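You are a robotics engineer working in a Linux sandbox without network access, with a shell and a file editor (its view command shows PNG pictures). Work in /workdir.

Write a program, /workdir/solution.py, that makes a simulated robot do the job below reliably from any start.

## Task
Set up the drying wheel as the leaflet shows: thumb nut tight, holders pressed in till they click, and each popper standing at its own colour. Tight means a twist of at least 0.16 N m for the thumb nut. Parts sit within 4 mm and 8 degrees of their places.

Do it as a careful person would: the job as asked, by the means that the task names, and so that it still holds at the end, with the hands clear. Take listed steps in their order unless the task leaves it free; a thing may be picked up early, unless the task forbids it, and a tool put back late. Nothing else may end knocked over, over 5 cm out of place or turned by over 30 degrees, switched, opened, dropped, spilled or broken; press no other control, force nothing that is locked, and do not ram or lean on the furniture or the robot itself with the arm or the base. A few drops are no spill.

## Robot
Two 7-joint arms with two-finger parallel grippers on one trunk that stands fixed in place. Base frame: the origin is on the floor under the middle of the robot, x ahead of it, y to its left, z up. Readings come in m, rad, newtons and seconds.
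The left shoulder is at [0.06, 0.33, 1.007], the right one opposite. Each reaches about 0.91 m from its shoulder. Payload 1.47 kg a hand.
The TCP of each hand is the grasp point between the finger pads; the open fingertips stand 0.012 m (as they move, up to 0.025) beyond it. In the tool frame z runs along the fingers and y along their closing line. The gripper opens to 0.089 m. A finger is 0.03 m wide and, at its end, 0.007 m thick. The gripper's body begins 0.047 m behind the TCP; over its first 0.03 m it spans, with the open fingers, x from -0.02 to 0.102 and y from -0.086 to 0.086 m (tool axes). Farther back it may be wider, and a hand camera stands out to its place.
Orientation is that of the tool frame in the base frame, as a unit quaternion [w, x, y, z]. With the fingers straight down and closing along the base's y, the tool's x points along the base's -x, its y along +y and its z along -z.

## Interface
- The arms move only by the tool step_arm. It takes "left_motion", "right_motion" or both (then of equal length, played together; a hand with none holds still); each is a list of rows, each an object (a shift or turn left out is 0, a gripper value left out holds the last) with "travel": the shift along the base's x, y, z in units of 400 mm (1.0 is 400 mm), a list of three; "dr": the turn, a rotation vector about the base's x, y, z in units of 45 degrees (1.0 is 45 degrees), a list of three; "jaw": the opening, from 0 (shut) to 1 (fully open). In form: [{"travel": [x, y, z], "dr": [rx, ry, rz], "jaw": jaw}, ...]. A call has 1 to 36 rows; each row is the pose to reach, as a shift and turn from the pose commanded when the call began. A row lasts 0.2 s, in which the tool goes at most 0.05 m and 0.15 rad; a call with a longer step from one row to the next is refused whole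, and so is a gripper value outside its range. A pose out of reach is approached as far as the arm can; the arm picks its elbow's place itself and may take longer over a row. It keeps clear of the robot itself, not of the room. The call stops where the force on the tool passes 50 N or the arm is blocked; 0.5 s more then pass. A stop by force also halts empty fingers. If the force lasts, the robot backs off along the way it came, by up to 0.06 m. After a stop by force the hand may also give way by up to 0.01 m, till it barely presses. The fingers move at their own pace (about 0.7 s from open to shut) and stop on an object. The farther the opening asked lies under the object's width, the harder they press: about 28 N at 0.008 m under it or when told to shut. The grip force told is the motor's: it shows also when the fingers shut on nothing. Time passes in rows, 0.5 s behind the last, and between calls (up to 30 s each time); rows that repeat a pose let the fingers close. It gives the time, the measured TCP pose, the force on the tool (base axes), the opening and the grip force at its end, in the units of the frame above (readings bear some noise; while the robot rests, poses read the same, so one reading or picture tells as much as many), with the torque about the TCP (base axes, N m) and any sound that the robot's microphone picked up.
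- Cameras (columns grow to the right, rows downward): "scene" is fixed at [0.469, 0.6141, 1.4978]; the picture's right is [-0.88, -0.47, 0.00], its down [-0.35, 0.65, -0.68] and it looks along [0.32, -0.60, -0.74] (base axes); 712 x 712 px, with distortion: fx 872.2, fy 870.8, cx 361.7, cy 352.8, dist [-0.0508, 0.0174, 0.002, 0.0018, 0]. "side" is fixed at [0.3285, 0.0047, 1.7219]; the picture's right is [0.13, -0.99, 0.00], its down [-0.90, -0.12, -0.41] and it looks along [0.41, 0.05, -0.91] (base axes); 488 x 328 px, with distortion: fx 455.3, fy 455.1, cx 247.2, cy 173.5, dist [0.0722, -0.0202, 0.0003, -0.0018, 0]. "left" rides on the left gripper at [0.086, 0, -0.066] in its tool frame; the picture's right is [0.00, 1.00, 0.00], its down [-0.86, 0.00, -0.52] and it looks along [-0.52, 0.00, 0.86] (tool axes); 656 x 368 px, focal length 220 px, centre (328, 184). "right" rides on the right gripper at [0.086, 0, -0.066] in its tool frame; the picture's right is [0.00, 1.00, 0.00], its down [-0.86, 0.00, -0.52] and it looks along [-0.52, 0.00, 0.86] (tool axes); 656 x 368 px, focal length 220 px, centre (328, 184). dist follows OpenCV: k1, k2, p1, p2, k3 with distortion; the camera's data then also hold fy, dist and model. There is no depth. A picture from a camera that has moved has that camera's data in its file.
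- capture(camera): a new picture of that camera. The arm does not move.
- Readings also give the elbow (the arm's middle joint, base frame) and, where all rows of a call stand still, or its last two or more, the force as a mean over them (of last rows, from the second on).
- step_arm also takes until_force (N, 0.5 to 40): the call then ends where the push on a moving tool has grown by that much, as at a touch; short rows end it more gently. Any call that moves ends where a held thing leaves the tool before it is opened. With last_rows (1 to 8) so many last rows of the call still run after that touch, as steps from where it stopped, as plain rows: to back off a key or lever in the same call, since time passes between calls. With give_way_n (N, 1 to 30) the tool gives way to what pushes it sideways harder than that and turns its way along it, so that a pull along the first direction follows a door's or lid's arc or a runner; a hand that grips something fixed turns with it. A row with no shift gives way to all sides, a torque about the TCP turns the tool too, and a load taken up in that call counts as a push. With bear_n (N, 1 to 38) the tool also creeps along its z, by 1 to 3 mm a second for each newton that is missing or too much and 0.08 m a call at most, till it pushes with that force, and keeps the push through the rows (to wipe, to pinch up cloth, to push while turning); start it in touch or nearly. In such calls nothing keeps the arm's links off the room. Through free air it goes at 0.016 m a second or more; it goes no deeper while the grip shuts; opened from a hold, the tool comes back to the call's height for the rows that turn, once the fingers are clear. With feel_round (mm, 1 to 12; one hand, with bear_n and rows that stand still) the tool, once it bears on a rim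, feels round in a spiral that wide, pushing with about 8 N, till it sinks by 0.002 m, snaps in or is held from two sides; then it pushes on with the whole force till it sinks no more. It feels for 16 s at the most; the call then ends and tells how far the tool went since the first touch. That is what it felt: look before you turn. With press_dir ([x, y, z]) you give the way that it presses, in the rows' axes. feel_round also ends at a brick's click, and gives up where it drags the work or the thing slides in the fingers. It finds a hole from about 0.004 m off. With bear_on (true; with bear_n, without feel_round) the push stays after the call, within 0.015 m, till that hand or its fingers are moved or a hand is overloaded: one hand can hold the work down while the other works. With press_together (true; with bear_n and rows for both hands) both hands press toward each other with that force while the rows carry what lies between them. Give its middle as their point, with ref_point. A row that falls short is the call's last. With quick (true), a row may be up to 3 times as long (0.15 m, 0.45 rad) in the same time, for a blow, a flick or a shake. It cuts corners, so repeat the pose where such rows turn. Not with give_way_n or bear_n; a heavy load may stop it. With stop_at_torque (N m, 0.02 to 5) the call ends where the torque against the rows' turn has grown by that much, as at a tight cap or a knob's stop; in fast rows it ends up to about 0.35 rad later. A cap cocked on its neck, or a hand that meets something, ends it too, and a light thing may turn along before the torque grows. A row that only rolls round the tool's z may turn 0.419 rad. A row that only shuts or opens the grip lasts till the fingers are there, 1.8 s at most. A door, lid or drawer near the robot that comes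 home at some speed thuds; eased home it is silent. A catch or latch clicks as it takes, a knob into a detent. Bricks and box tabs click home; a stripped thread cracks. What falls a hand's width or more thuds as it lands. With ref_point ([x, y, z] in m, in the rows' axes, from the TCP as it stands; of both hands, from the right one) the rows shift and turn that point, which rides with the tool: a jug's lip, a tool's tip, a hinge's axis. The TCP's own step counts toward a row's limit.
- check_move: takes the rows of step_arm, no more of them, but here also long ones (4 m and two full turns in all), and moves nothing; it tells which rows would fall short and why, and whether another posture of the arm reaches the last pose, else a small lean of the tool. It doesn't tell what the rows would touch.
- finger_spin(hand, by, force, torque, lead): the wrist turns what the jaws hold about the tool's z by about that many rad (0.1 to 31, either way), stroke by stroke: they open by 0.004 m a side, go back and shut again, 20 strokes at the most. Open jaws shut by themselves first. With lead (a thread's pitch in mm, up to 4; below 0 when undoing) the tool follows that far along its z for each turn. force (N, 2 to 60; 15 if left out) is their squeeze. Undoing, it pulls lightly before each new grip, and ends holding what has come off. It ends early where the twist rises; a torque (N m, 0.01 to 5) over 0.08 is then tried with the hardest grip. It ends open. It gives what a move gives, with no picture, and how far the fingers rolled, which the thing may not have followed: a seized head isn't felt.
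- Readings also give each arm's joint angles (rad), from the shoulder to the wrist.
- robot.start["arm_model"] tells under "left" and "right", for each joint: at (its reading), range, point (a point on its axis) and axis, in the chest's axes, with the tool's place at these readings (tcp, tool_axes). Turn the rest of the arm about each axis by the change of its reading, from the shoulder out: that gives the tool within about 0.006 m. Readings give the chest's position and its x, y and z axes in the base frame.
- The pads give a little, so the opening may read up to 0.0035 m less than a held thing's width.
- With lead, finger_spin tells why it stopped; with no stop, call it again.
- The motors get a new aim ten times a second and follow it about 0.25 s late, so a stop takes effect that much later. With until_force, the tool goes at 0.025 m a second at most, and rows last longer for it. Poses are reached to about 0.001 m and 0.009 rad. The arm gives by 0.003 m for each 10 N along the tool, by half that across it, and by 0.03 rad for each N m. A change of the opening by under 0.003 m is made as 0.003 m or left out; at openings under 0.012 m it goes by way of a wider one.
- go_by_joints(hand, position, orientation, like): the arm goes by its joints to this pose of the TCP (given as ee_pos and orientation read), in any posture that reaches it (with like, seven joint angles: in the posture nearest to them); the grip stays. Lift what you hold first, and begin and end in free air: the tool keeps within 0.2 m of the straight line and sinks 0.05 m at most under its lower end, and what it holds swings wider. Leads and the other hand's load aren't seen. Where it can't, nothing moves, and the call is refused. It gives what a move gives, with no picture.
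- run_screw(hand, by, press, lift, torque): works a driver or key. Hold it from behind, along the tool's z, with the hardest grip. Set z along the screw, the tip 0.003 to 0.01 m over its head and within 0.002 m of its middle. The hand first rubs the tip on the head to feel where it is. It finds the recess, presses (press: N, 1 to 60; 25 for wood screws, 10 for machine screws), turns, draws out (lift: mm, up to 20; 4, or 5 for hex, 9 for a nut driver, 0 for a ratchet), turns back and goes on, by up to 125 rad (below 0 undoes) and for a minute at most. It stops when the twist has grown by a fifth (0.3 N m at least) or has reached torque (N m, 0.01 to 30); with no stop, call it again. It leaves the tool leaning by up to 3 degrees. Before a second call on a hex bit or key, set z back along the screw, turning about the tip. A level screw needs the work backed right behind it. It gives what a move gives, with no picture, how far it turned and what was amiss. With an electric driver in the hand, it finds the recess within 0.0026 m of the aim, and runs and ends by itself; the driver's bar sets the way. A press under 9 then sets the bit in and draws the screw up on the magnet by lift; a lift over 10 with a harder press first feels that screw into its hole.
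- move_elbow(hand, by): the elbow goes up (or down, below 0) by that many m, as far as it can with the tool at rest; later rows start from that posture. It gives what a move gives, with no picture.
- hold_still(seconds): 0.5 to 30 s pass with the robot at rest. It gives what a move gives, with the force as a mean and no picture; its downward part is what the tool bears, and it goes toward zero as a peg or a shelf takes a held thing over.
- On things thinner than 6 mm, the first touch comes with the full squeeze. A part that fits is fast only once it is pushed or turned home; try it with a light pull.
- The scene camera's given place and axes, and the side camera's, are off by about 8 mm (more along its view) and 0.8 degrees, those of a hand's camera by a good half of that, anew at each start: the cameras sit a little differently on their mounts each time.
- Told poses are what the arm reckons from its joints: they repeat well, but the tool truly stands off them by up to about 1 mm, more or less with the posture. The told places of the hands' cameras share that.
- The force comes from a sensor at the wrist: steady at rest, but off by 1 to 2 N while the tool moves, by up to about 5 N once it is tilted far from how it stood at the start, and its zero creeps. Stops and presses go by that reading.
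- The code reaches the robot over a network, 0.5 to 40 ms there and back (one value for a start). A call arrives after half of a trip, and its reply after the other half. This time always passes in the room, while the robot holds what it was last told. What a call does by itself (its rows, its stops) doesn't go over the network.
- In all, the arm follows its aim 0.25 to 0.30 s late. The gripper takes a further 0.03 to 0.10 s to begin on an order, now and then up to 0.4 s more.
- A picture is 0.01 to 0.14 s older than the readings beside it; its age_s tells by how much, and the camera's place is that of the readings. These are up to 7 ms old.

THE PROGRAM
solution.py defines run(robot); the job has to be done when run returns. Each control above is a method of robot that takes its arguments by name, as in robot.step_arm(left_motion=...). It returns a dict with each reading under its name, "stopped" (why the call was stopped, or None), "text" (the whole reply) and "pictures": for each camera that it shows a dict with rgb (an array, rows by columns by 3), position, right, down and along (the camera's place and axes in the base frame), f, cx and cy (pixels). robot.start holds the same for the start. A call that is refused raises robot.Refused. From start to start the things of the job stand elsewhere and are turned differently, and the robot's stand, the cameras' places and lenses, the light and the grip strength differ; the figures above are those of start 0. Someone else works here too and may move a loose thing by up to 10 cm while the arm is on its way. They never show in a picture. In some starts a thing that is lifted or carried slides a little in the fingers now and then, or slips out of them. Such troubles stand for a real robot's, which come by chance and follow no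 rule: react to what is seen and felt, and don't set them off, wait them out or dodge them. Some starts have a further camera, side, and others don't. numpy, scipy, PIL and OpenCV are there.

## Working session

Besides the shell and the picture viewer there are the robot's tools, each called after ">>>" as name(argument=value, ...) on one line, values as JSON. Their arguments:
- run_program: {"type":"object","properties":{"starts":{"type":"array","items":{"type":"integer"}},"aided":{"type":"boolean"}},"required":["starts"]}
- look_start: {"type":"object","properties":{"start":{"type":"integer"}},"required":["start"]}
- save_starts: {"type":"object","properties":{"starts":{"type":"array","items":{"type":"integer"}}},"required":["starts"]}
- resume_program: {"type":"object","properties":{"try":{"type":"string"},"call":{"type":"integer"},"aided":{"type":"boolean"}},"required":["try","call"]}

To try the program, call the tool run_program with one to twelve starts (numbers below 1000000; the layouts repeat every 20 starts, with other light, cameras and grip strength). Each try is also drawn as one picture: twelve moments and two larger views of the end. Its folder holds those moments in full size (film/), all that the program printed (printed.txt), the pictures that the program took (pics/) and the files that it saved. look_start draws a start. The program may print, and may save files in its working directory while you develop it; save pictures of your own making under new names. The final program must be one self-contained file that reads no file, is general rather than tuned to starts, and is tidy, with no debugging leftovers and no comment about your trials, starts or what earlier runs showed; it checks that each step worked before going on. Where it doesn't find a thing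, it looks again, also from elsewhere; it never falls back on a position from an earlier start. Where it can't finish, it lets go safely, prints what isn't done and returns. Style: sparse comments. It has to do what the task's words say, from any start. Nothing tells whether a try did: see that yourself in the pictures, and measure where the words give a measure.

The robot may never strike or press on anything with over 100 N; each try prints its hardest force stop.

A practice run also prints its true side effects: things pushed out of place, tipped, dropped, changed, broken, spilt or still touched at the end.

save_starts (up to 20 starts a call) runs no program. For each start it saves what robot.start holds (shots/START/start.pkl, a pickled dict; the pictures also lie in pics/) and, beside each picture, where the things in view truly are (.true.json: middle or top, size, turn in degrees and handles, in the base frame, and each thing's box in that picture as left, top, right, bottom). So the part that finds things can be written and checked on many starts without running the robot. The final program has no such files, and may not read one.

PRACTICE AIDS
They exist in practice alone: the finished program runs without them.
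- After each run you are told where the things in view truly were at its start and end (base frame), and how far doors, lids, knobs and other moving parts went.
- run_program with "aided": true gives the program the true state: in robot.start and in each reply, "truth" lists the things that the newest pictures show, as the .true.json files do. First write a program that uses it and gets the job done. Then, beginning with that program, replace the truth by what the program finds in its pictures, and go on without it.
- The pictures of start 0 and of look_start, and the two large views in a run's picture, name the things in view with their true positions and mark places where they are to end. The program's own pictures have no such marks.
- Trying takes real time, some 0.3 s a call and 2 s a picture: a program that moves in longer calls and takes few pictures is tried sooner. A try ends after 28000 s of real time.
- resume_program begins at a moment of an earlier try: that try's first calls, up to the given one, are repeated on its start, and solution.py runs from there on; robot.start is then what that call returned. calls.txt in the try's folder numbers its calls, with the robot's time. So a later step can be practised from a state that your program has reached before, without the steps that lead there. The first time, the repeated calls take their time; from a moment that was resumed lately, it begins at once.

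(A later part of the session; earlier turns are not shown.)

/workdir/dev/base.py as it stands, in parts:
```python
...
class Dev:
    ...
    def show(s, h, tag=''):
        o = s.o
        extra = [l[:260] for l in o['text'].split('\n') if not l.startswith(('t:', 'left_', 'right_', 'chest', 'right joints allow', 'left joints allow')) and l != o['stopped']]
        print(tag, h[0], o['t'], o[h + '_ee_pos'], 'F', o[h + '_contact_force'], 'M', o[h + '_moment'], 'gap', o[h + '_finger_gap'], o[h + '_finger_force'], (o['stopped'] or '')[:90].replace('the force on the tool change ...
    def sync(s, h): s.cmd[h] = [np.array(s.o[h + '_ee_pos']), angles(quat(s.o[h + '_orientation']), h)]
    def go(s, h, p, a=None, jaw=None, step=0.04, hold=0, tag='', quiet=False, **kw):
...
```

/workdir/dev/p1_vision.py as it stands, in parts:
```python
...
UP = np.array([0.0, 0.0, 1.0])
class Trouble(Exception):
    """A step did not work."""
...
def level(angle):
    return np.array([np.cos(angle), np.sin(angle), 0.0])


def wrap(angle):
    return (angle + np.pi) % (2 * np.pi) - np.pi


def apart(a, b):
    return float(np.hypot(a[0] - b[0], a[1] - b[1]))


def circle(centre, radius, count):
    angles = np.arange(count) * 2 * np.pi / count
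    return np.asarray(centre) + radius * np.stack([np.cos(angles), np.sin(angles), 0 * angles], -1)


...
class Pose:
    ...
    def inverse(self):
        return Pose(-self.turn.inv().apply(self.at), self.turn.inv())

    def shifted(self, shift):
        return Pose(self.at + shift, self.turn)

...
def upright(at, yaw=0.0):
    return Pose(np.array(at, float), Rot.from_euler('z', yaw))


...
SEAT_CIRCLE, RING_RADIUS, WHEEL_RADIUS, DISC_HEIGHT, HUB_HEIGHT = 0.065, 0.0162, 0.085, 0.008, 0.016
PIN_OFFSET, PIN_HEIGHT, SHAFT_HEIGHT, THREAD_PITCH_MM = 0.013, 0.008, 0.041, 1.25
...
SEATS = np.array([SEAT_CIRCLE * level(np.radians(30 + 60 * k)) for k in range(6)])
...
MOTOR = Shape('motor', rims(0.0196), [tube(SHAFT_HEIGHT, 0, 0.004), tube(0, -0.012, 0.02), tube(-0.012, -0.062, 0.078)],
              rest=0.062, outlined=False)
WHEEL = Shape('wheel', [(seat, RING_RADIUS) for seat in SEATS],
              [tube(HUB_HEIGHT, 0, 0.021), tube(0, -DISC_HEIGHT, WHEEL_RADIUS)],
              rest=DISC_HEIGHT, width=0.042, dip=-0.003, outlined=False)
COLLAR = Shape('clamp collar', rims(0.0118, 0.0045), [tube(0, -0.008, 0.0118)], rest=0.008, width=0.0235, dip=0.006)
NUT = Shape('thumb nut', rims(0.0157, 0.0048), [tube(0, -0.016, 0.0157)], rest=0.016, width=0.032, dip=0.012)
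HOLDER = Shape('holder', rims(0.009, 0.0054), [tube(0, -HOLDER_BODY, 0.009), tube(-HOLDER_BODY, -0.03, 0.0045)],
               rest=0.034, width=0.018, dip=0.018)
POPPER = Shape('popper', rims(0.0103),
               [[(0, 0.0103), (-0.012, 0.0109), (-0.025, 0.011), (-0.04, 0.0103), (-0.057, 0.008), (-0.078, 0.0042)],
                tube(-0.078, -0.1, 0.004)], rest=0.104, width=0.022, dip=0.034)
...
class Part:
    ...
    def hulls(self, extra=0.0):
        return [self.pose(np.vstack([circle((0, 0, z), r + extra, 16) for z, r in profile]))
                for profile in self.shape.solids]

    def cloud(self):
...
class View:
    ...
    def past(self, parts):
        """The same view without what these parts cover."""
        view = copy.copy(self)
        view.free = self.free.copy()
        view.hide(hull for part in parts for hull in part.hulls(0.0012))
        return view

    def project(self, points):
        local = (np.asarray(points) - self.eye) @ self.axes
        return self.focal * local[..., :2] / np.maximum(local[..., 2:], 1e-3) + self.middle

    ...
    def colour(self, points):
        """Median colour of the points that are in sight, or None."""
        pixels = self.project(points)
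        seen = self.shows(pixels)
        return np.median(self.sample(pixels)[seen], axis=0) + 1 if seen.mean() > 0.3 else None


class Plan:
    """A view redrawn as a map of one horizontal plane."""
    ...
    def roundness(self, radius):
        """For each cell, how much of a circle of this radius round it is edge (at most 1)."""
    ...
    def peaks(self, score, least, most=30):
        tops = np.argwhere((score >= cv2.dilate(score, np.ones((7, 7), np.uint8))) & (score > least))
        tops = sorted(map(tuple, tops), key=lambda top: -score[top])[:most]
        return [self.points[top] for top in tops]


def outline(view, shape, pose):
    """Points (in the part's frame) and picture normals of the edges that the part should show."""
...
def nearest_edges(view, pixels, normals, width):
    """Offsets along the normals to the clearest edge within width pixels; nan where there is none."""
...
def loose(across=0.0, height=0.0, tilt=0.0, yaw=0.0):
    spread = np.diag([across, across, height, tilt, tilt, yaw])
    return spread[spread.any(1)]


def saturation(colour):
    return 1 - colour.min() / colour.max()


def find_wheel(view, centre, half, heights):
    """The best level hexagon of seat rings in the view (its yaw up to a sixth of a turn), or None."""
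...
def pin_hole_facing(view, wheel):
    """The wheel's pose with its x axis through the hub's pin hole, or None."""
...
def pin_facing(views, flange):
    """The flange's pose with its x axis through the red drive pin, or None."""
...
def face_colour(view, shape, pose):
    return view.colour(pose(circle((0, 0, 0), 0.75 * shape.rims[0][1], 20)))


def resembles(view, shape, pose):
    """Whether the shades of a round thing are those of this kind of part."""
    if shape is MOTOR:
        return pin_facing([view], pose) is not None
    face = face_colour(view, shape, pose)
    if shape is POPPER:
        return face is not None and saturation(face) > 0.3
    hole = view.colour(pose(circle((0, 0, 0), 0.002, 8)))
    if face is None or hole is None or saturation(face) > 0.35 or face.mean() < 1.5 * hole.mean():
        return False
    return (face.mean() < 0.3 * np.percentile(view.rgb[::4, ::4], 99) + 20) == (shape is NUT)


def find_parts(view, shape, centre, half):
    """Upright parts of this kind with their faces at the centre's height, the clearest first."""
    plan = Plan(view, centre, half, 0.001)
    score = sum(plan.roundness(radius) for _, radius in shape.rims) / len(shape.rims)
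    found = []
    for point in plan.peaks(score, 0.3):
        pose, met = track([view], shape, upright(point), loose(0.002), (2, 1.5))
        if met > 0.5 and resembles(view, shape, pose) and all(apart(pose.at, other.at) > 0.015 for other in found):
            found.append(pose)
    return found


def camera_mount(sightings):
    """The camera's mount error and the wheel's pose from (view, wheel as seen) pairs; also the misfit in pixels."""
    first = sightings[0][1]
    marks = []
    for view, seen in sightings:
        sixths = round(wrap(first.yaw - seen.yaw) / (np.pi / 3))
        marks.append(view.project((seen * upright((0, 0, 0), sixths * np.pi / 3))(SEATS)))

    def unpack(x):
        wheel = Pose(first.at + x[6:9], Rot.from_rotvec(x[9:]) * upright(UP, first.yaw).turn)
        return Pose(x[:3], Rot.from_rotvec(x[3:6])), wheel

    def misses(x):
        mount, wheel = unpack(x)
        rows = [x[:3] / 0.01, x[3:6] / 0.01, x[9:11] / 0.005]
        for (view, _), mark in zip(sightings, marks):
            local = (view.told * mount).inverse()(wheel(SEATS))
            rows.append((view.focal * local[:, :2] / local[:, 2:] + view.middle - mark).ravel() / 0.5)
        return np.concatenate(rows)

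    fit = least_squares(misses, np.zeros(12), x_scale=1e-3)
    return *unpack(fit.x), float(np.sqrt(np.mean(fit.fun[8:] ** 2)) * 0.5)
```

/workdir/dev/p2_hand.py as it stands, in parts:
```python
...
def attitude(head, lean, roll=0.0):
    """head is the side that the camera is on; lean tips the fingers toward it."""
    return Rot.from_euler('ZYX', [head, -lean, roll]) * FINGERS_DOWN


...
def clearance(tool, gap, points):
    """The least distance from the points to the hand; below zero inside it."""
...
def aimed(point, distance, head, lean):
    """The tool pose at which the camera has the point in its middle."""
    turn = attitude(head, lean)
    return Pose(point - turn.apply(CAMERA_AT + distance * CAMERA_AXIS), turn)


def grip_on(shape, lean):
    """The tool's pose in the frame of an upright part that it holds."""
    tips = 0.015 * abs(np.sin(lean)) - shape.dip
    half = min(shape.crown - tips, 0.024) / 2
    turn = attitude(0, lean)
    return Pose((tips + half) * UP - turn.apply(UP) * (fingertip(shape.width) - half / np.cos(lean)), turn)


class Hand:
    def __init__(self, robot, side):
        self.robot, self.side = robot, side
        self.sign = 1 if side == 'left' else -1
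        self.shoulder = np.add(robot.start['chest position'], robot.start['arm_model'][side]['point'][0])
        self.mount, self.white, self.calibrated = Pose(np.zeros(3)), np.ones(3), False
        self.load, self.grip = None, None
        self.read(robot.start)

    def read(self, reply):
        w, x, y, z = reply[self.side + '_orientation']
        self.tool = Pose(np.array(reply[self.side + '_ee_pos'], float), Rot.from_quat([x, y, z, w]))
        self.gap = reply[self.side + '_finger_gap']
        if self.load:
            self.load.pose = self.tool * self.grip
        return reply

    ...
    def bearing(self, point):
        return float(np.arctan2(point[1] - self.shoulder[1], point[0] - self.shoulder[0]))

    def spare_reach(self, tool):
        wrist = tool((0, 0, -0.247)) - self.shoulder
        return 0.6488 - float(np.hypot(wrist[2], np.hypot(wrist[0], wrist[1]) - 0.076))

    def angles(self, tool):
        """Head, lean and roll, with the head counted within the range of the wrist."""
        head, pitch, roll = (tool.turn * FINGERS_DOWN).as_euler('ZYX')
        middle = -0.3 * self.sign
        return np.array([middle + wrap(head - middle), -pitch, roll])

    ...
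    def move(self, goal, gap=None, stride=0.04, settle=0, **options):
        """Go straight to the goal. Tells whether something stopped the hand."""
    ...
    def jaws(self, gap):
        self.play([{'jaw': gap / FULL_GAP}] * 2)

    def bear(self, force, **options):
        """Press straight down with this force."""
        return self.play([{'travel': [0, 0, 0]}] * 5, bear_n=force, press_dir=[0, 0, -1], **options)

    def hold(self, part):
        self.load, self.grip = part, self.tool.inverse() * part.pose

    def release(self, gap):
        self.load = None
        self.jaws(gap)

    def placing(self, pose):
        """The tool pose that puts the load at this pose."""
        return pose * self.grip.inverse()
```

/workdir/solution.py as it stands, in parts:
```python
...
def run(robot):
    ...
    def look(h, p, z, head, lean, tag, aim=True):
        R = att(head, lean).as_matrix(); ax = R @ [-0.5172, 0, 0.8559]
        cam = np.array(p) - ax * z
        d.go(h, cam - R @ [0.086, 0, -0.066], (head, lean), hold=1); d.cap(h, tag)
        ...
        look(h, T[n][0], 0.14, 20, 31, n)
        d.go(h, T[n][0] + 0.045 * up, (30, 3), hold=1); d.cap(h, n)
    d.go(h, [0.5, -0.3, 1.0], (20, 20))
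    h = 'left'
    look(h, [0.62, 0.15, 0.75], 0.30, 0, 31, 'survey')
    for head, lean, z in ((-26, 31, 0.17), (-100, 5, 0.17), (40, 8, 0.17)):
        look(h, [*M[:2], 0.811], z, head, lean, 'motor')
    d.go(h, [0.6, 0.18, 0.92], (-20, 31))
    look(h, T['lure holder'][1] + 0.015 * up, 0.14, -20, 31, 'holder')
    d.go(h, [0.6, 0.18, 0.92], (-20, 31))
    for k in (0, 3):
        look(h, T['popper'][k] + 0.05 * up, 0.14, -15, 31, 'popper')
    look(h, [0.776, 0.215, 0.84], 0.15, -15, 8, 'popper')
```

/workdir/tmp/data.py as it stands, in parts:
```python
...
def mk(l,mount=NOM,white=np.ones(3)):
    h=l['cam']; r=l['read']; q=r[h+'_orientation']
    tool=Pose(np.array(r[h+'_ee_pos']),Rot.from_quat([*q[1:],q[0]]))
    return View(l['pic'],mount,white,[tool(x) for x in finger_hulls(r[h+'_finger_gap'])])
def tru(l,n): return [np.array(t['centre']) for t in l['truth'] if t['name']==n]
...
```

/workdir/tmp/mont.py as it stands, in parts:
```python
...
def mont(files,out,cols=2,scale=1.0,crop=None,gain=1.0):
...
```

```bash
cd /workdir; python3 - <<'E'
s=open('dev/p1_vision.py').read()
a=s.index("def resembles"); b=s.index("def camera_mount")
s=s[:a]+'''def resembles(view, shape, pose):
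    """Whether the shades of a round thing are those of this kind of part."""
    if shape is MOTOR:
        return pin_facing([view], pose) is not None
    face, hole = face_colour(view, shape, pose), view.colour(pose(circle((0, 0, 0), 0.002, 8)))
    if face is None or hole is None:
        return False
    if shape is POPPER:
        return saturation(face) > 0.3
    if shape is NUT:
        around = view.colour(pose(circle((0, 0, 0), 0.024, 24)))
        return saturation(face) < 0.35 and around is not None and face.mean() < 1.1 * around.mean()
    return saturation(face) < 0.35 and face.mean() > 1.5 * hole.mean()


def agreement(view, shape, pose):
    """The share of the part's edges that the view shows where they should be."""
    points, normals = outline(view, shape, pose)
    if len(points) < 16:
        return 0.0
    return float((np.abs(nearest_edges(view, view.project(pose(points)), normals, 1.5)) < 0.9).mean())


def find_parts(views, shape, centre, half):
    """Upright parts of this kind with their faces at the centre's height, the clearest first.
    Where there are several views, two of them have to agree."""
    found = []
    for view in views:
        plan = Plan(view, centre, half, 0.001)
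        score = sum(plan.roundness(radius) for _, radius in shape.rims) / len(shape.rims)
        for point in plan.peaks(score, 0.3):
            if any(apart(point, pose.at) < 0.015 for _, pose in found) or not resembles(view, shape, upright(point)):
                continue
            near = sorted(views, key=lambda other: apart(other.eye, point))[:3]
            pose, _ = track(near, shape, upright(point), loose(0.002, 0.001), (2, 1.5))
            shares = sorted(agreement(other, shape, pose) for other in near)[-2:]
            if shares[0] > 0.5:
                found.append((np.mean(shares), pose))
    return [pose for _, pose in sorted(found, key=lambda item: -item[0])]


'''+s[b:]
open('dev/p1_vision.py','w').write(s)
E
cat > dev/p3_job.py <<'E'
# ---------------------------------------------------------------- the job

# Where the camera looks down from (x, y), in rounds; later rounds are for what has not been found.
LOOKOUTS = [[(0.60, -0.15), (0.72, -0.10), (0.72, 0.20), (0.60, 0.15)],
            [(0.66, 0.02), (0.76, 0.08), (0.66, 0.22), (0.66, -0.24)],
            [(0.48, -0.28), (0.48, -0.08), (0.48, 0.12), (0.60, -0.36), (0.76, -0.28)]]
# Head (from the arm's bearing) and lean in degrees, and distance, of the looks that calibrate a camera.
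CALIBRATION_LOOKS = [(0, 31, 0.24), (-65, 12, 0.18), (0, 31, 0.18), (0, 8, 0.18), (65, 12, 0.18), (110, 0, 0.18),
                     (-110, 0, 0.18)]


def heard(reply, sound):
    return any(line.startswith('heard') and sound in line for line in reply['text'].splitlines())


def standing(base, point, yaw):
    """The pose at a point of the base, square to it and facing yaw."""
    return base * upright(point, yaw - base.yaw)


def distance_to_path(points, start, end):
    way = (end - start)[:2]
    share = np.clip((points - start)[:, :2] @ way / (way @ way + 1e-9), 0, 1)
    return np.linalg.norm((points - start)[:, :2] - share[:, None] * way, axis=1)


class Job:
    def __init__(self, robot):
        self.robot = robot
        self.hands = [Hand(robot, 'right'), Hand(robot, 'left')]
        self.busy = None
        self.mat = None
        self.parts = []
        self.wheel = self.motor = None
        self.ring_colours = None
        self.mounted = []
        self.seated, self.standing = {}, {}
        self.done = []

    # ---- moving about

    def others(self, *parts):
        return [part for part in self.parts if part not in parts]

    def spares(self, shape):
        return [part for part in self.parts if part.shape is shape and part not in self.mounted]

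    def passing_height(self, start, goal, load=None, grip=None):
        """A TCP height at which the hand and its load clear everything between two poses."""
        height = self.mat + 0.15
        for part in self.others(load):
            points = np.vstack(part.hulls())
            near = distance_to_path(points, start.at, goal.at) < 0.1
            height = max(height, points[near, 2].max(initial=0) + 0.045)
            if load:
                hanging = Part(load.shape, start * grip)
                below = start.at[2] - np.vstack(hanging.hulls())[:, 2].min()
                radius = max(r for profile in load.shape.solids for _, r in profile)
                near = distance_to_path(points, hanging.pose.at, goal(grip.at)) < radius + 0.025
                height = max(height, points[near, 2].max(initial=0) + below + 0.015)
        return height

    def travel(self, hand, goal, gap=None):
        """Up, across and down."""
        height = self.passing_height(hand.tool, goal, hand.load, hand.grip)
        for tool in (hand.tool, goal):
            if tool.at[2] < height - 0.002:
                hand.go(tool.shifted((height - tool.at[2]) * UP), gap if tool is goal else None)
        hand.go(goal, gap)

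    def park(self, hand):
        head = np.clip(hand.angles(hand.tool)[0], -np.pi, np.pi)
        goal = Pose(np.array([0.42, 0.36 * hand.sign, hand.shoulder[2] + 0.02]), attitude(head, 0))
        if self.mat is None:
            hand.go(goal)
        else:
            self.travel(hand, goal)

    def use(self, hand):
        """Give this hand the table to itself."""
        if self.busy is not hand:
            self.park(self.hands[hand is self.hands[0]])
            self.busy = hand
        if self.wheel and not hand.calibrated:
            self.calibrate(hand)

    def look_down(self, hand, point, distance):
        """A picture from straight above, or None where the arm does not reach."""
        tool = aimed(np.array(point), distance, 0.5 * hand.bearing(point), CAMERA_DOWN)
        if hand.spare_reach(tool) < 0.005:
            return None
        if self.mat is None:
            hand.go(tool)
        else:
            self.travel(hand, tool.shifted(max(self.passing_height(tool, tool) - tool.at[2], 0) * UP), FULL_GAP)
        return hand.look()

    # ---- finding things

    def search_wheel(self):
        for x, y in sum(LOOKOUTS, []):
            hand = self.hands[y > 0]
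            self.use(hand)
            view = self.look_down(hand, (x, y, hand.shoulder[2]), 0.12)
            if view:
                heights = np.arange(0.6, 0.9, 0.015) if self.mat is None else self.mat + np.arange(-0.01, 0.1, 0.015)
                pose = find_wheel(view, view.eye, 0.3, heights)
                if pose:
                    return pose
        raise Trouble('the wheel is not in sight')

    def calibrate(self, hand):
        """Measure how the hand's camera sits on its mount, from several looks at the wheel."""
        hand.mount, hand.white = Pose(np.zeros(3)), np.ones(3)
        centre, sightings = self.wheel.pose.at, []
        for head, lean, distance in CALIBRATION_LOOKS:
            tool = aimed(centre, distance, hand.bearing(centre) + np.radians(head) * -hand.sign, np.radians(lean))
            while hand.spare_reach(tool) < 0.008:
                tool = tool.shifted(-0.005 * level(hand.bearing(centre)))
            if sightings:
                hand.go(tool)
            else:
                self.travel(hand, tool, FULL_GAP)
            view = hand.look()
            seen = find_wheel(view, centre, 0.04, centre[2] + np.arange(-0.024, 0.025, 0.008))
            if seen:
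                sightings.append((view, seen))
                centre = sightings[0][1].at
            if len(sightings) == 6:
                break
        if len(sightings) < 4:
            raise Trouble('the wheel is not where it was seen')
        mount, pose, misfit = camera_mount(sightings)
        if misfit > 0.8:
            raise Trouble('the looks at the wheel do not agree')
        view, seen = sightings[0]
        white = view.colour(seen(circle((0, 0, 0), 0.038, 36)))
        hand.mount, hand.white, hand.calibrated = mount, white / white.mean(), True
        self.wheel.pose = pose * upright((0, 0, 0), round(wrap(self.wheel.pose.yaw - pose.yaw) / (np.pi / 3)) * np.pi / 3)

    def meet_wheel(self):
        pose = self.search_wheel()
        self.mat = pose.at[2] - DISC_HEIGHT
        self.wheel = Part(WHEEL, pose)
        self.parts = [self.wheel]
        hand = min(self.hands, key=lambda hand: apart(hand.shoulder, pose.at))
        self.use(hand)
        self.mat = self.wheel.pose.at[2] - DISC_HEIGHT
        self.read_wheel(hand)

    def read_wheel(self, hand):
        """Find the wheel's pin hole and the colours of its rings."""
        for distance in (0.2, 0.26):
            view = self.look_down(hand, self.wheel.pose.at, distance)
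            pose = view and find_wheel(view, self.wheel.pose.at, 0.11, [self.mat + DISC_HEIGHT])
            pose = pose and pin_hole_facing(view, pose)
            colours = pose and [view.colour(pose(circle(seat, 0.012, 24))) for seat in SEATS]
            if colours and all(colour is not None for colour in colours):
                self.wheel.pose, self.ring_colours = upright(pose.at, pose.yaw), colours
                return
        raise Trouble('the pin hole and rings of the wheel cannot be made out')

    def take_stock(self, wanted):
        """Look over the table until as many loose parts of each shape are seen as wanted."""
        hand, views = self.busy, []
        for lookouts in LOOKOUTS:
            views += filter(None, (self.look_down(hand, (x, y, self.mat), 0.31) for x, y in lookouts))
            middle = np.mean([view.eye for view in views], axis=0)
            for shape, count in wanted.items():
                self.parts = self.others(*self.spares(shape))
                poses = find_parts(views, shape, (middle[0], middle[1], self.mat + shape.rest), 0.42)
                for pose in poses:
                    if len(self.spares(shape)) < count and not self.taken(pose.at):
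                        self.parts.append(Part(shape, pose))
                        if shape is POPPER:
                            colours = [face_colour(view, shape, pose) for view in views if apart(view.eye, pose.at) < 0.25]
                            self.parts[-1].colour = max((c for c in colours if c is not None), key=saturation)
            if all(len(self.spares(shape)) == count for shape, count in wanted.items()):
                return
        raise Trouble('not in sight: ' + ', '.join(s.name for s, n in wanted.items() if len(self.spares(s)) < n))

    def taken(self, point):
        """Whether a known part already stands at this place."""
        return any(apart(point, part.pose.at) < max(r for profile in part.shape.solids for _, r in profile) * 0.8 + 0.008
                   for part in self.parts)

    def measure_motor(self, hand):
        flange = self.motor.pose.at
        views = [self.look_down(hand, flange, 0.19)]
        poses = find_parts(views, MOTOR, flange, 0.12)
        if not poses:
            raise Trouble('the motor is not where it was seen')
        flange = poses[0].at
        for head in (0.7, -0.7):
            tool = aimed(flange, 0.19, hand.bearing(flange) + head, np.radians(12))
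            if hand.spare_reach(tool) > 0.005:
                self.travel(hand, tool)
                views.append(hand.look())
        pose, met = track(views, MOTOR, poses[0], loose(0.002, 0.002), (2, 1.5, 1.5))
        pose = pin_facing(views[:1], pose)
        if met < 0.5 or not pose:
            raise Trouble("the motor's flange and pin cannot be made out")
        self.motor.pose = pose

    def follow(self, view, part, cover=(), spread=(0.003, 0.001)):
        """Update a part that should be about where it was. Tells whether it is."""
        view = view.past(cover)
        pose, met = track([view], part.shape, part.pose, loose(*spread), (6, 4, 2.5, 1.5, 1.5))
        if met > 0.5:
            part.pose = pose
        return met > 0.5

    def follow_load(self, hand, view):
        """Measure how the load sits in the fingers."""
        part = hand.load
        x, y, _ = hand.tool.turn.as_matrix().T
        arm = part.pose.at - hand.tool((0, 0, 0.015))
        freedom = np.array([[*(0.001 * x), 0, 0, 0], [*(0.001 * y), 0, 0, 0], [*(0.002 * part.pose.axis), 0, 0, 0],
                            [*np.cross(0.03 * y, arm), *(0.03 * y)], [*np.cross(0.01 * x, arm), *(0.01 * x)]])
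        if part.shape is WHEEL:
            freedom = np.vstack([freedom, [0, 0, 0, 0, 0, 0.03]])
        pose, met = track([view], part.shape, part.pose, freedom)
        if met < 0.4:
            raise Trouble('the %s does not sit in the fingers as it did' % part.shape.name)
        part.pose = pose
        hand.hold(part)

    # ---- picking and placing

    def obstacles(self, point, *left_out):
        """Points of the parts near here, and of a fence round the kit for whatever stands beside it."""
        feet = np.vstack([circle(part.pose.at, 0.055, 12) for part in self.parts] + [self.kit])[:, :2]
        corners = feet[ConvexHull(feet).vertices]
        posts = np.vstack([np.linspace(a, b, int(apart(a, b) / 0.012) + 2) for a, b in zip(corners, np.roll(corners, 1, 0))])
        fence = [np.column_stack([posts, np.full(len(posts), self.mat + z)]) for z in (0.04, 0.06, 0.08, 0.1)]
        points = np.vstack([part.cloud() for part in self.others(*left_out)] + fence)
        return points[np.linalg.norm(points[:, :2] - point[:2], axis=1) < 0.16]

    def plan(self, part, place, hands=None):
        """The hand, lean and heads at both ends that take a part to its place with the most room."""
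        shape, best = part.shape, (np.inf,)
        ends = (part.pose.at, place.at)
        obstacles = [self.obstacles(end, part) for end in ends]
        heads = np.radians(np.arange(-120, 121, 10))
        for hand in hands or self.hands:
            for lean in np.radians(np.arange(0, 33, 4)):
                grip = grip_on(shape, lean)
                tools = [upright(end, hand.bearing(end)) * grip for end in ends]
                height = self.passing_height(*tools, part, grip.inverse())
                if min(hand.spare_reach(tool) for tool in tools) < 0:
                    continue

                def cost(k, head):
                    tool = upright(ends[k], head) * grip
                    spare = min(hand.spare_reach(tool), hand.spare_reach(tool.shifted((height - tool.at[2]) * UP)))
                    if spare < 0.004:
                        return np.inf
                    room = clearance(tool, shape.width + 0.018, obstacles[k])
                    return (200 * max(0.012 - room, 0) + 50 * max(0.025 - spare, 0)
                            + 0.1 * abs(head - hand.bearing(ends[k])))

                first = hand.bearing(ends[0]) + heads
                second = first + wrap(place.yaw - part.pose.yaw) if shape is WHEEL else hand.bearing(ends[1]) + heads
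                picks, puts = (np.array([cost(k, head) for head in row]) for k, row in enumerate((first, second)))
                if shape is WHEEL:
                    puts[np.abs(second - hand.bearing(ends[1])) > 2.4] = np.inf
                i, j = [(picks + puts).argmin()] * 2 if shape is WHEEL else (picks.argmin(), puts.argmin())
                total = picks[i] + puts[j] + 1.5 * lean + 0.3 * (hand is not self.busy)
                if total < best[0]:
                    best = (total, hand, lean, first[i], second[j])
        if not np.isfinite(best[0]):
            raise Trouble('the %s is out of reach' % shape.name)
        return best

    def relocate(self, hand, part):
        """Look for a part that the hand hovers over."""
        if self.follow(hand.look(), part):
            return
        if part.shape is WHEEL:
            return self.read_wheel(hand)
        view = self.look_down(hand, part.pose.at, 0.2)
        self.parts.remove(part)
        poses = [pose for pose in find_parts([view], part.shape, part.pose.at, 0.13) if not self.taken(pose.at)]
        self.parts.append(part)
        if not poses:
            raise Trouble('the %s is not where it was seen' % part.shape.name)
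        part.pose = poses[0]

    def take(self, part, place, hands=None):
        """Pick up a part for this place. Gives the hand and the yaw at which to put the part there."""
        shape = part.shape
        for _ in range(4):
            _, hand, lean, head, last_head = self.plan(part, place, hands)
            self.use(hand)
            grip, planned = grip_on(shape, lean), part.pose
            above = (shape.crown + shape.dip + 0.012) * UP
            self.travel(hand, upright(part.pose.at + above, head) * grip, shape.width + 0.018)
            hover = hand.tool
            self.relocate(hand, part)
            if hand.tool is not hover or apart(planned.at, part.pose.at) > 0.008:
                continue
            hand.go(upright(part.pose.at + above, head) * grip, exact=True)
            if hand.move(upright(part.pose.at, head) * grip, stride=0.005, settle=2, until_force=6):
                raise Trouble('the fingers met something beside the %s' % shape.name)
            if not self.follow(hand.look(), part, spread=(0.002, 0.001)):
                continue
            hand.jaws(0)
            if abs(hand.gap - shape.width + 0.001) > 0.003:
                hand.jaws(shape.width + 0.018)
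                continue
            if shape is not WHEEL:
                part.pose = upright(part.pose.at, head)
            hand.hold(part)
            hand.grip.at[1] = 0
            hand.move(hand.tool.shifted(0.025 * UP), stride=0.008)
            return hand, place.yaw if shape is WHEEL else last_head
        raise Trouble('the %s could not be gripped' % shape.name)

    def hover(self, hand, place, height, base=None):
        """Bring the load over its place. One picture shows both the load and the base that it goes on."""
        self.travel(hand, hand.placing(place().shifted(height * UP)))
        for _ in range(3):
            view = hand.look()
            self.follow_load(hand, view)
            cover = [part for part in self.parts if base and part.top > base.top + 0.005 or part is hand.load]
            if base is self.wheel:
                cover += [part for part in self.seated.values()]
            if base and not self.follow(view, base, cover, (0.003, 0.001, 0.01, 0.05) if base is self.wheel else (0.003, 0.001)):
                raise Trouble('the %s is not where it was seen' % base.shape.name)
            goal = hand.placing(place().shifted(height * UP))
            miss = np.linalg.norm(goal.at - hand.tool.at)
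            hand.go(goal, exact=True)
            if miss < 0.003:
                return
        raise Trouble('the %s does not come to rest over its place' % hand.load.shape.name)

    def lower(self, hand, place, force, beyond=0.003, **options):
        """Lower the load until it touches. Gives how far it then stands above its place."""
        drop = hand.load.pose.at[2] - place.at[2] + beyond
        hand.move(hand.tool.shifted(-drop * UP), stride=0.0016, settle=2, until_force=force, **options)
        return hand.load.pose.at[2] - place.at[2]

    def leave(self, hand):
        """Let go of the load and rise clear of it."""
        shape = hand.load.shape
        hand.release(shape.width + 0.016)
        hand.go(hand.tool.shifted((shape.crown + shape.dip + 0.012) * UP))


E
cat > dev/spy.py <<'E'
# dev only: logs calls, replays them offline
import pickle, re
np.set_printoptions(precision=4, suppress=True, linewidth=200)
class Spy:
    def __init__(s, robot):
        s.r = robot; s.start = robot.start; s.Refused = robot.Refused; s.n = 0; s.truth = robot.start.get('truth')
        s.f = open('spy.pkl', 'wb'); pickle.dump(('start', {}, robot.start), s.f); s.last = None
    def __getattr__(s, name):
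        def call(**kw):
            o = getattr(s.r, name)(**kw); s.n += 1
            pickle.dump((name, kw, o), s.f); s.f.flush()
            if o.get('truth'): s.truth = o['truth']
            if name == 'capture': return o
            h = kw.get('hand') or ('left' if 'left_motion' in kw else 'right')
            opts = {k: v for k, v in kw.items() if 'motion' not in k and k != 'press_dir'}
            extra = [l[:200] for l in o['text'].split('\n') if not l.startswith(('t:', 'left_', 'right_', 'chest', 'right joints allow', 'left joints allow')) and l != o['stopped']]
            if opts or extra or o['stopped']:
                print('  #%d' % s.n, h[0], o['t'], opts, o[h + '_ee_pos'], 'F', o[h + '_contact_force'], 'M', o[h + '_moment'], 'gap', o[h + '_finger_gap'], (o['stopped'] or '')[:120].replace('the force on the tool changed by as much as was asked', 'TOUCH'), extra or '')
            return o
        return call
def mm(v): return np.round(np.array(v) * 1000, 1).tolist()
def deg(v): return np.round(np.degrees(v), 1).tolist()
def wrapm(cls, name, after):
    f = getattr(cls, name)
    def g(self, *a, **k):
        pre = after(self, a, None, True)
        r = f(self, *a, **k); after(self, a, (r, pre), False); return r
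    setattr(cls, name, g)
def _follow(job, a, r, pre):
    if pre: return a[1].pose
    p = a[1].pose; print('  #%d follow' % job.robot.n, a[1].shape.name, r[0], 'met %.2f' % LAST[0], mm(p.at), 'd', mm(p.at - r[1].at), 'yaw', deg(p.yaw), 'tilt', deg(p.tilt))
def _load(job, a, r, pre):
    h = a[0]
    if pre: return h.grip
    print('  #%d load' % job.robot.n, h.load.shape.name, 'met %.2f' % LAST[0], 'd(tool)', mm(h.grip.at - r[1].at), 'rot', deg((h.grip.turn * r[1].turn.inv()).as_rotvec()), 'gap', h.gap)
def _plan(job, a, r, pre):
    if not pre: print('PLAN', a[0].shape.name, mm(a[0].pose.at), '->', mm(a[1].at), 'cost %.2f' % r[0][0], r[0][1].side, deg(r[0][2:]))
def _stock(job, a, r, pre):
    if not pre: print('STOCK mat', mm(job.mat), [(p.shape.name[:6], np.round(p.pose.at * 1000).astype(int).tolist()) for p in job.parts])
def _cal(job, a, r, pre):
    if not pre: print('CAL', a[0].side, mm(a[0].mount.at), deg(a[0].mount.turn.as_rotvec()), 'wheel', mm(job.wheel.pose.at), deg(job.wheel.pose.yaw), 'white', a[0].white)
def _lower(job, a, r, pre):
    if not pre: print('  lower ->', mm(r[0]))
LAST = [0]
_track = track
def track(*a, **k):
    r = _track(*a, **k); LAST[0] = r[1]; return r
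for n, f in (('follow', _follow), ('follow_load', _load), ('plan', _plan), ('take_stock', _stock), ('calibrate', _cal), ('lower', _lower)):
    if hasattr(Job, n): wrapm(Job, n, f)
def save_job(job, name):
    P = lambda p: (p.at, p.turn.as_quat())
    ix = job.parts.index
    st = dict(mat=job.mat, parts=[(p.shape.name, P(p.pose), p.colour) for p in job.parts], rings=job.ring_colours, kit=job.kit,
              mounted=[ix(p) for p in job.mounted], seated={k: ix(p) for k, p in job.seated.items()}, standing={k: ix(p) for k, p in job.standing.items()},
              busy=job.hands.index(job.busy), hands=[(P(h.mount), h.white, h.calibrated) for h in job.hands], done=job.done)
    pickle.dump(st, open(name + '.job', 'wb')); print('SAVED', name, 'call', job.robot.n)
def load_job(robot, path):
    st = pickle.load(open(path, 'rb')); Q = lambda p: Pose(p[0], Rot.from_quat(p[1]))
    job = Job(robot); S = {s.name: s for s in (MOTOR, WHEEL, COLLAR, NUT, HOLDER, POPPER)}
    job.mat, job.ring_colours, job.kit, job.done = st['mat'], st['rings'], st['kit'], st['done']
    job.parts = [Part(S[n], Q(p), c) for n, p, c in st['parts']]
    job.mounted = [job.parts[i] for i in st['mounted']]
    job.seated = {k: job.parts[i] for k, i in st['seated'].items()}; job.standing = {k: job.parts[i] for k, i in st['standing'].items()}
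    job.wheel, job.motor = [next(p for p in job.parts if p.shape is s) for s in (WHEEL, MOTOR)]
    job.busy = job.hands[st['busy']]
    for h, (m, w, c) in zip(job.hands, st['hands']): h.mount, h.white, h.calibrated = Q(m), w, c
    return job
def truth(job, names, cam='scene'):
    o = job.robot.capture(camera=cam)
    print('  TRUTH', [(t['name'][-6:], t['centre'], t['yaw'], t['tilt']) for t in o.get('truth') or [] if any(n in t['name'] for n in names.split()) and (t['name'] not in ('popper', 'lure holder') or t['centre'][1] < 0.12)])
E
cat > dev/exp1.py <<'E'
def run(robot):
    job = Job(Spy(robot))
    job.meet_wheel()
    job.take_stock({MOTOR: 1, COLLAR: 1, NUT: 1, HOLDER: 6, POPPER: 6})
    job.motor, = job.spares(MOTOR)
    job.kit = np.vstack([circle(p.pose.at, 0.055, 12) for p in job.parts])
    job.measure_motor(job.busy); print('motor', mm(job.motor.pose.at), deg(job.motor.pose.yaw))
    save_job(job, 'a')
    place = job.motor.pose.shifted(DISC_HEIGHT * UP)
    hand, yaw = job.take(job.wheel, place)
    job.hover(hand, lambda: place, SHAFT_HEIGHT + 0.008)
    truth(job, 'wheel motor')
    r = job.lower(hand, place, 6, give_way_n=2)
    truth(job, 'wheel motor')
    job.leave(hand); job.mounted += [job.motor, job.wheel]
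    job.follow(hand.look(), job.wheel, (), (0.003, 0.003, 0.02, 0.05))
    truth(job, 'wheel motor')
    collar, = job.spares(COLLAR)
    place = job.wheel.pose.shifted((HUB_HEIGHT + 0.008) * UP)
    hand, yaw = job.take(collar, place)
    job.hover(hand, lambda: standing(job.wheel.pose, (0, 0, HUB_HEIGHT + 0.008), yaw), 0.017 + 0.006, job.wheel)
    r = job.lower(hand, place, 4, give_way_n=2)
    job.leave(hand); job.mounted += [collar]
    job.follow(hand.look(), collar)
    truth(job, 'wheel motor collar')
    nut, = job.spares(NUT)
    place = job.wheel.pose.shifted((SHAFT_HEIGHT - DISC_HEIGHT + 0.016) * UP)
    job.use(job.hands[1])
    save_job(job, 'b')
    hand, yaw = job.take(nut, place, job.hands[1:])
    job.hover(hand, lambda: standing(job.wheel.pose, (0, 0, SHAFT_HEIGHT - DISC_HEIGHT + 0.016), yaw), 0.006, job.wheel)
    r = job.lower(hand, place, 4, 0.005)
    truth(job, 'wheel motor collar nut')
    job.leave(hand); job.mounted += [nut]
    job.follow(hand.look(), nut)
    truth(job, 'wheel motor collar nut')
    tool = upright(nut.pose.at, hand.bearing(nut.pose.at)) * grip_on(NUT, 0)
    hand.go(tool.shifted(0.024 * UP), exact=True)
    hand.go(tool, exact=True)
    for i in range(4):
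        o = hand.read(job.robot.finger_spin(hand=hand.side, by=31, force=15, torque=0.25, lead=1.25))
        if 'rose to the torque' in o['text']: break
    hand.go(hand.tool.shifted(0.03 * UP))
    job.follow(hand.look(), nut, (), (0.002, 0.005))
    truth(job, 'wheel motor collar nut')
    hand.jaws(0.05)
    save_job(job, 'c')
E
cat > build.sh <<'E'
#!/bin/bash
cd /workdir; cat dev/p[0-9]_*.py "$@" > solution.py; python3 -m py_compile solution.py && python3 -m pyflakes solution.py 2>/dev/null | head
E
chmod +x build.sh; ./build.sh dev/spy.py dev/exp1.py; wc -l solution.py
```

```text
1029 solution.py
```

>>> run_program(starts=[0], aided=true)

```text
start 0: the program crashed; ended at 145 s after 100 calls; force stops 0; side effects: none; picture: runs/008_start0/film.png
truly, at the start (base frame, m): turner motor middle [0.676, 0.025, 0.801], turned -90.0 degrees; drying wheel middle [0.756, -0.155, 0.761], turned -150.0 degrees; clamp collar middle [0.596, -0.11, 0.753], turned -90.0 degrees; popper middle [0.741, 0.215, 0.806], turned 60.0 degrees; popper middle [0.811, 0.27, 0.806], turned 85.0 degrees; popper middle [0.741, 0.16, 0.806], turned 110.0 degrees; popper middle [0.811, 0.16, 0.806], turned 60.0 degrees; popper middle [0.811, 0.215, 0.806], turned 85.0 degrees; popper middle [0.741, 0.27, 0.806], turned 110.0 degrees; thumb nut middle [0.596, -0.185, 0.757], turned -90.0 degrees; lure holder middle [0.656, 0.27, 0.768], turned -90.0 degrees; lure holder middle [0.656, 0.215, 0.768], turned -90.0 degrees; lure holder middle [0.656, 0.16, 0.768], turned -90.0 degrees; lure holder middle [0.586, 0.27, 0.768], turned -90.0 degrees; lure holder middle [0.586, 0.215, 0.768], turned -90.0 degrees; lure holder middle [0.586, 0.16, 0.768], turned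 -90.0 degrees
truly, at the end (base frame, m): turner motor middle [0.676, 0.025, 0.801], turned -90.0 degrees; drying wheel middle [0.676, 0.025, 0.823], turned -90.0 degrees; clamp collar middle [0.583, -0.094, 0.753], turned -44.0 degrees; popper middle [0.741, 0.215, 0.806], turned 60.0 degrees; popper middle [0.811, 0.27, 0.806], turned 85.0 degrees; popper middle [0.741, 0.16, 0.806], turned 110.0 degrees; popper middle [0.811, 0.16, 0.806], turned 60.0 degrees; popper middle [0.811, 0.215, 0.806], turned 85.0 degrees; popper middle [0.741, 0.27, 0.806], turned 110.0 degrees; thumb nut middle [0.596, -0.185, 0.757], turned -90.0 degrees; lure holder middle [0.656, 0.27, 0.768], turned -90.0 degrees; lure holder middle [0.656, 0.215, 0.768], turned -90.0 degrees; lure holder middle [0.656, 0.16, 0.768], turned -90.0 degrees; lure holder middle [0.586, 0.27, 0.768], turned -90.0 degrees; lure holder middle [0.586, 0.215, 0.768], turned -90.0 degrees; lure holder middle [0.586, 0.16, 0.768], turned -90.0 degrees
 TRUTH [(' motor', [0.676, 0.025, 0.801], -90.0, 0), (' wheel', [0.676, 0.025, 0.87], -90.0, 0)]
  #59 r 95.5 {'until_force': 6, 'give_way_n': 2} [0.6667, 0.0206, 0.8498] F [1.4, 0.2, 2.5] M [0.1, -0.01, 0.01] gap 0.0417  
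  lower -> 1.3
  TRUTH [(' motor', [0.676, 0.025, 0.801], -90.0, 0), (' wheel', [0.676, 0.025, 0.823], -90.0, 0)]
  #63 follow wheel True met 1.00 [677.1, 24.7, 819.2] d [-0.1, -0.1, 0.0] yaw 179.7 tilt 0.5
  TRUTH [(' motor', [0.676, 0.025, 0.801], -90.0, 0), (' wheel', [0.676, 0.025, 0.823], -90.0, 0)]
PLAN clamp collar [596.5, -110.1, 757.1] -> [677.1, 24.7, 843.2] cost 4.62 right [28.0, 132.3, 19.9]
  #68 follow clamp collar True met 0.81 [596.2, -110.3, 757.2] d [-0.3, -0.2, 0.1] yaw 0.0 tilt 0.0
  #71 r 109.3 {'until_force': 6} [0.6047, -0.1197, 0.7801] F [-0.1, -0.1, -0.1] M [0.02, -0.01, 0.01] gap 0.0411  
  #72 follow clamp collar True met 0.77 [596.1, -109.7, 757.2] d [-0.0, 0.6, 0.0] yaw 0.0 tilt 0.0
PLAN clamp collar [596.1, -109.7, 757.2] -> [677.1, 24.7, 843.2] cost 4.62 right [28.0, 132.3, 19.9]
  #78 follow clamp collar False met 0.21 [596.1, -109.7, 757.2] d [0.0, 0.0, 0.0] yaw 0.0 tilt 0.0
PLAN clamp collar [587.4, -100.7, 757.2] -> [677.1, 24.7, 843.2] cost 4.53 right [32.0, 133.5, 19.9]
  #84 follow clamp collar True met 0.83 [587.1, -100.6, 757.0] d [-0.3, 0.2, -0.2] yaw 0.0 tilt 0.0
  #87 r 131.2 {'until_force': 6} [0.5963, -0.11, 0.78] F [-0.1, -0.1, -0.1] M [0.02, -0.01, 0.01] gap 0.0417  
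  #88 follow clamp collar True met 0.70 [587.2, -100.2, 756.9] d [0.2, 0.4, -0.1] yaw 0.0 tilt 0.0
PLAN clamp collar [587.2, -100.2, 756.9] -> [677.1, 24.7, 843.2] cost 4.53 right [32.0, 133.5, 19.9]
  #94 follow clamp collar True met 0.86 [584.0, -98.4, 756.9] d [-3.2, 1.7, -0.0] yaw 0.0 tilt 0.0
  #97 r 142.1 {'until_force': 6} [0.5937, -0.1082, 0.7794] F [-0.1, -0.1, -0.3] M [0.02, 0.01, 0.01] gap 0.0408  
  #98 follow clamp collar True met 0.74 [584.0, -98.5, 756.8] d [0.0, -0.1, -0.1] yaw 0.0 tilt 0.0
Traceback (most recent call last):
  File "solution.py", line 1002, in run
    hand, yaw = job.take(collar, place)
                ~~~~~~~~^^^^^^^^^^^^^^^
  File "solution.py", line 880, in take
    raise Trouble('the %s could not be gripped' % shape.name)
<run_path>.Trouble: the clamp collar could not be gripped
```

```bash
cd /workdir; head -20 runs/008_start0/printed.txt | cut -c1-700; cat > tmp/spylog.py <<'E'
import pickle
def calls(run):
    out=[]
    with open(f'/workdir/runs/{run}/spy.pkl','rb') as f:
        while True:
            try: out.append(pickle.load(f))
            except EOFError: return out
E
python3 - <<'E'
import sys; sys.path.insert(0,'/workdir/tmp')
from spylog import *; from mont import *
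C=calls('008_start0')
for i in (73,74,89,90,99): print(i,C[i][0],C[i][2]['right_finger_gap'],C[i][2]['right_contact_force'],C[i][2]['right_ee_pos'])
ims=[C[i][2]['pictures']['right']['rgb'][...,::-1].copy() for i in (55,57,68,72) if C[i][0]=='capture']
print([(i) for i,c in enumerate(C) if c[0]=='capture'])
mont(ims,'tmp/a.png',2)
E
```

```text
CAL right [-0.5, -1.5, 11.7] [0.1, -0.0, 0.2] wheel [756.4, -155.7, 757.1] -0.5 white [1.1235 0.9923 0.8842]
STOCK mat 749.1 [('wheel', [756, -156, 757]), ('motor', [677, 24, 811]), ('clamp ', [596, -110, 757]), ('thumb ', [596, -185, 765]), ('holder', [656, 159, 783]), ('holder', [657, 215, 783]), ('holder', [586, 160, 783]), ('holder', [587, 215, 783]), ('holder', [587, 271, 783]), ('holder', [657, 270, 783]), ('popper', [742, 159, 852]), ('popper', [742, 214, 853]), ('popper', [812, 269, 853]), ('popper', [812, 214, 852]), ('popper', [742, 269, 853]), ('popper', [812, 159, 852])]
motor [677.0, 24.1, 809.9] 180.0
SAVED a call 42
PLAN wheel [756.5, -155.7, 757.1] -> [677.0, 24.1, 817.9] cost 5.12 right [32.0, -36.0, 24.4]
  #45 follow wheel True met 1.00 [756.5, -155.8, 757.3] d [0.0, -0.2, 0.2] yaw 119.6 tilt 0.0
  #48 r 77.6 {'until_force': 6} [0.7472, -0.1498, 0.7876] F [0.0, -0.2, -0.3] M [0.01, -0.01, 0.01] gap 0.06  
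  #49 follow wheel True met 1.00 [756.4, -156.1, 757.5] d [-0.1, -0.2, 0.2] yaw 119.6 tilt 0.0
  #55 load wheel met 1.00 d(tool) [-0.5, 0.4, 0.3] rot [0.3, -0.1, 0.0] gap 0.0417
  TRUTH [(' motor', [0.676, 0.025, 0.801], -90.0, 0), (' wheel', [0.676, 0.025, 0.87], -90.0, 0)]
  #59 r 95.5 {'until_force': 6, 'give_way_n': 2} [0.6667, 0.0206, 0.8498] F [1.4, 0.2, 2.5] M [0.1, -0.01, 0.01] gap 0.0417  
  lower -> 1.3
  TRUTH [(' motor', [0.676, 0.025, 0.801], -90.0, 0), (' wheel', [0.676, 0.025, 0.823], -90.0, 0)]
  #63 follow wheel True met 1.00 [677.1, 24.7, 819.2] d [-0.1, -0.1, 0.0] yaw 179.7 tilt 0.5
  TRUTH [(' motor', [0.676, 0.025, 0.801], -90.0, 0), (' wheel', [0.676, 0.025, 0.823], -90.0, 0)]
PLAN clamp collar [596.5, -110.1, 757.1] -> [677.1, 24.7, 843.2] cost 4.62 right [28.0, 132.3, 19.9]
  #68 follow clamp collar True met 0.81 [596.2, -110.3, 757.2] d [-0.3, -0.2, 0.1] yaw 0.0 tilt 0.0
  #71 r 109.3 {'until_force': 6} [0.6047, -0.1197, 0.7801] F [-0.1, -0.1, -0.1] M [0.02, -0.01, 0.01] gap 0.0411  
  #72 follow clamp collar True met 0.77 [596.1, -109.7, 757.2] d [-0.0, 0.6, 0.0] yaw 0.0 tilt 0.0
PLAN clamp collar [596.1, -109.7, 757.2] -> [677.1, 24.7, 843.2] cost 4.62 right [28.0, 132.3, 19.9]
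73 step_arm 0.0 [-0.2, -0.1, -0.3] [0.6051, -0.1192, 0.7804]
74 step_arm 0.0411 [0.0, -0.1, -0.1] [0.6051, -0.1192, 0.7804]
89 step_arm 0.0 [0.3, -0.7, 2.9] [0.5977, -0.1105, 0.7814]
90 step_arm 0.0408 [-0.1, -0.3, -0.2] [0.5966, -0.11, 0.7793]
99 step_arm 0.0 [0.6, -0.4, 2.6] [0.5946, -0.1083, 0.7812]
[4, 7, 9, 11, 13, 15, 17, 20, 22, 24, 26, 28, 30, 32, 34, 36, 38, 40, 42, 45, 49, 55, 58, 60, 63, 64, 68, 72, 78, 81, 84, 88, 94, 98]
```

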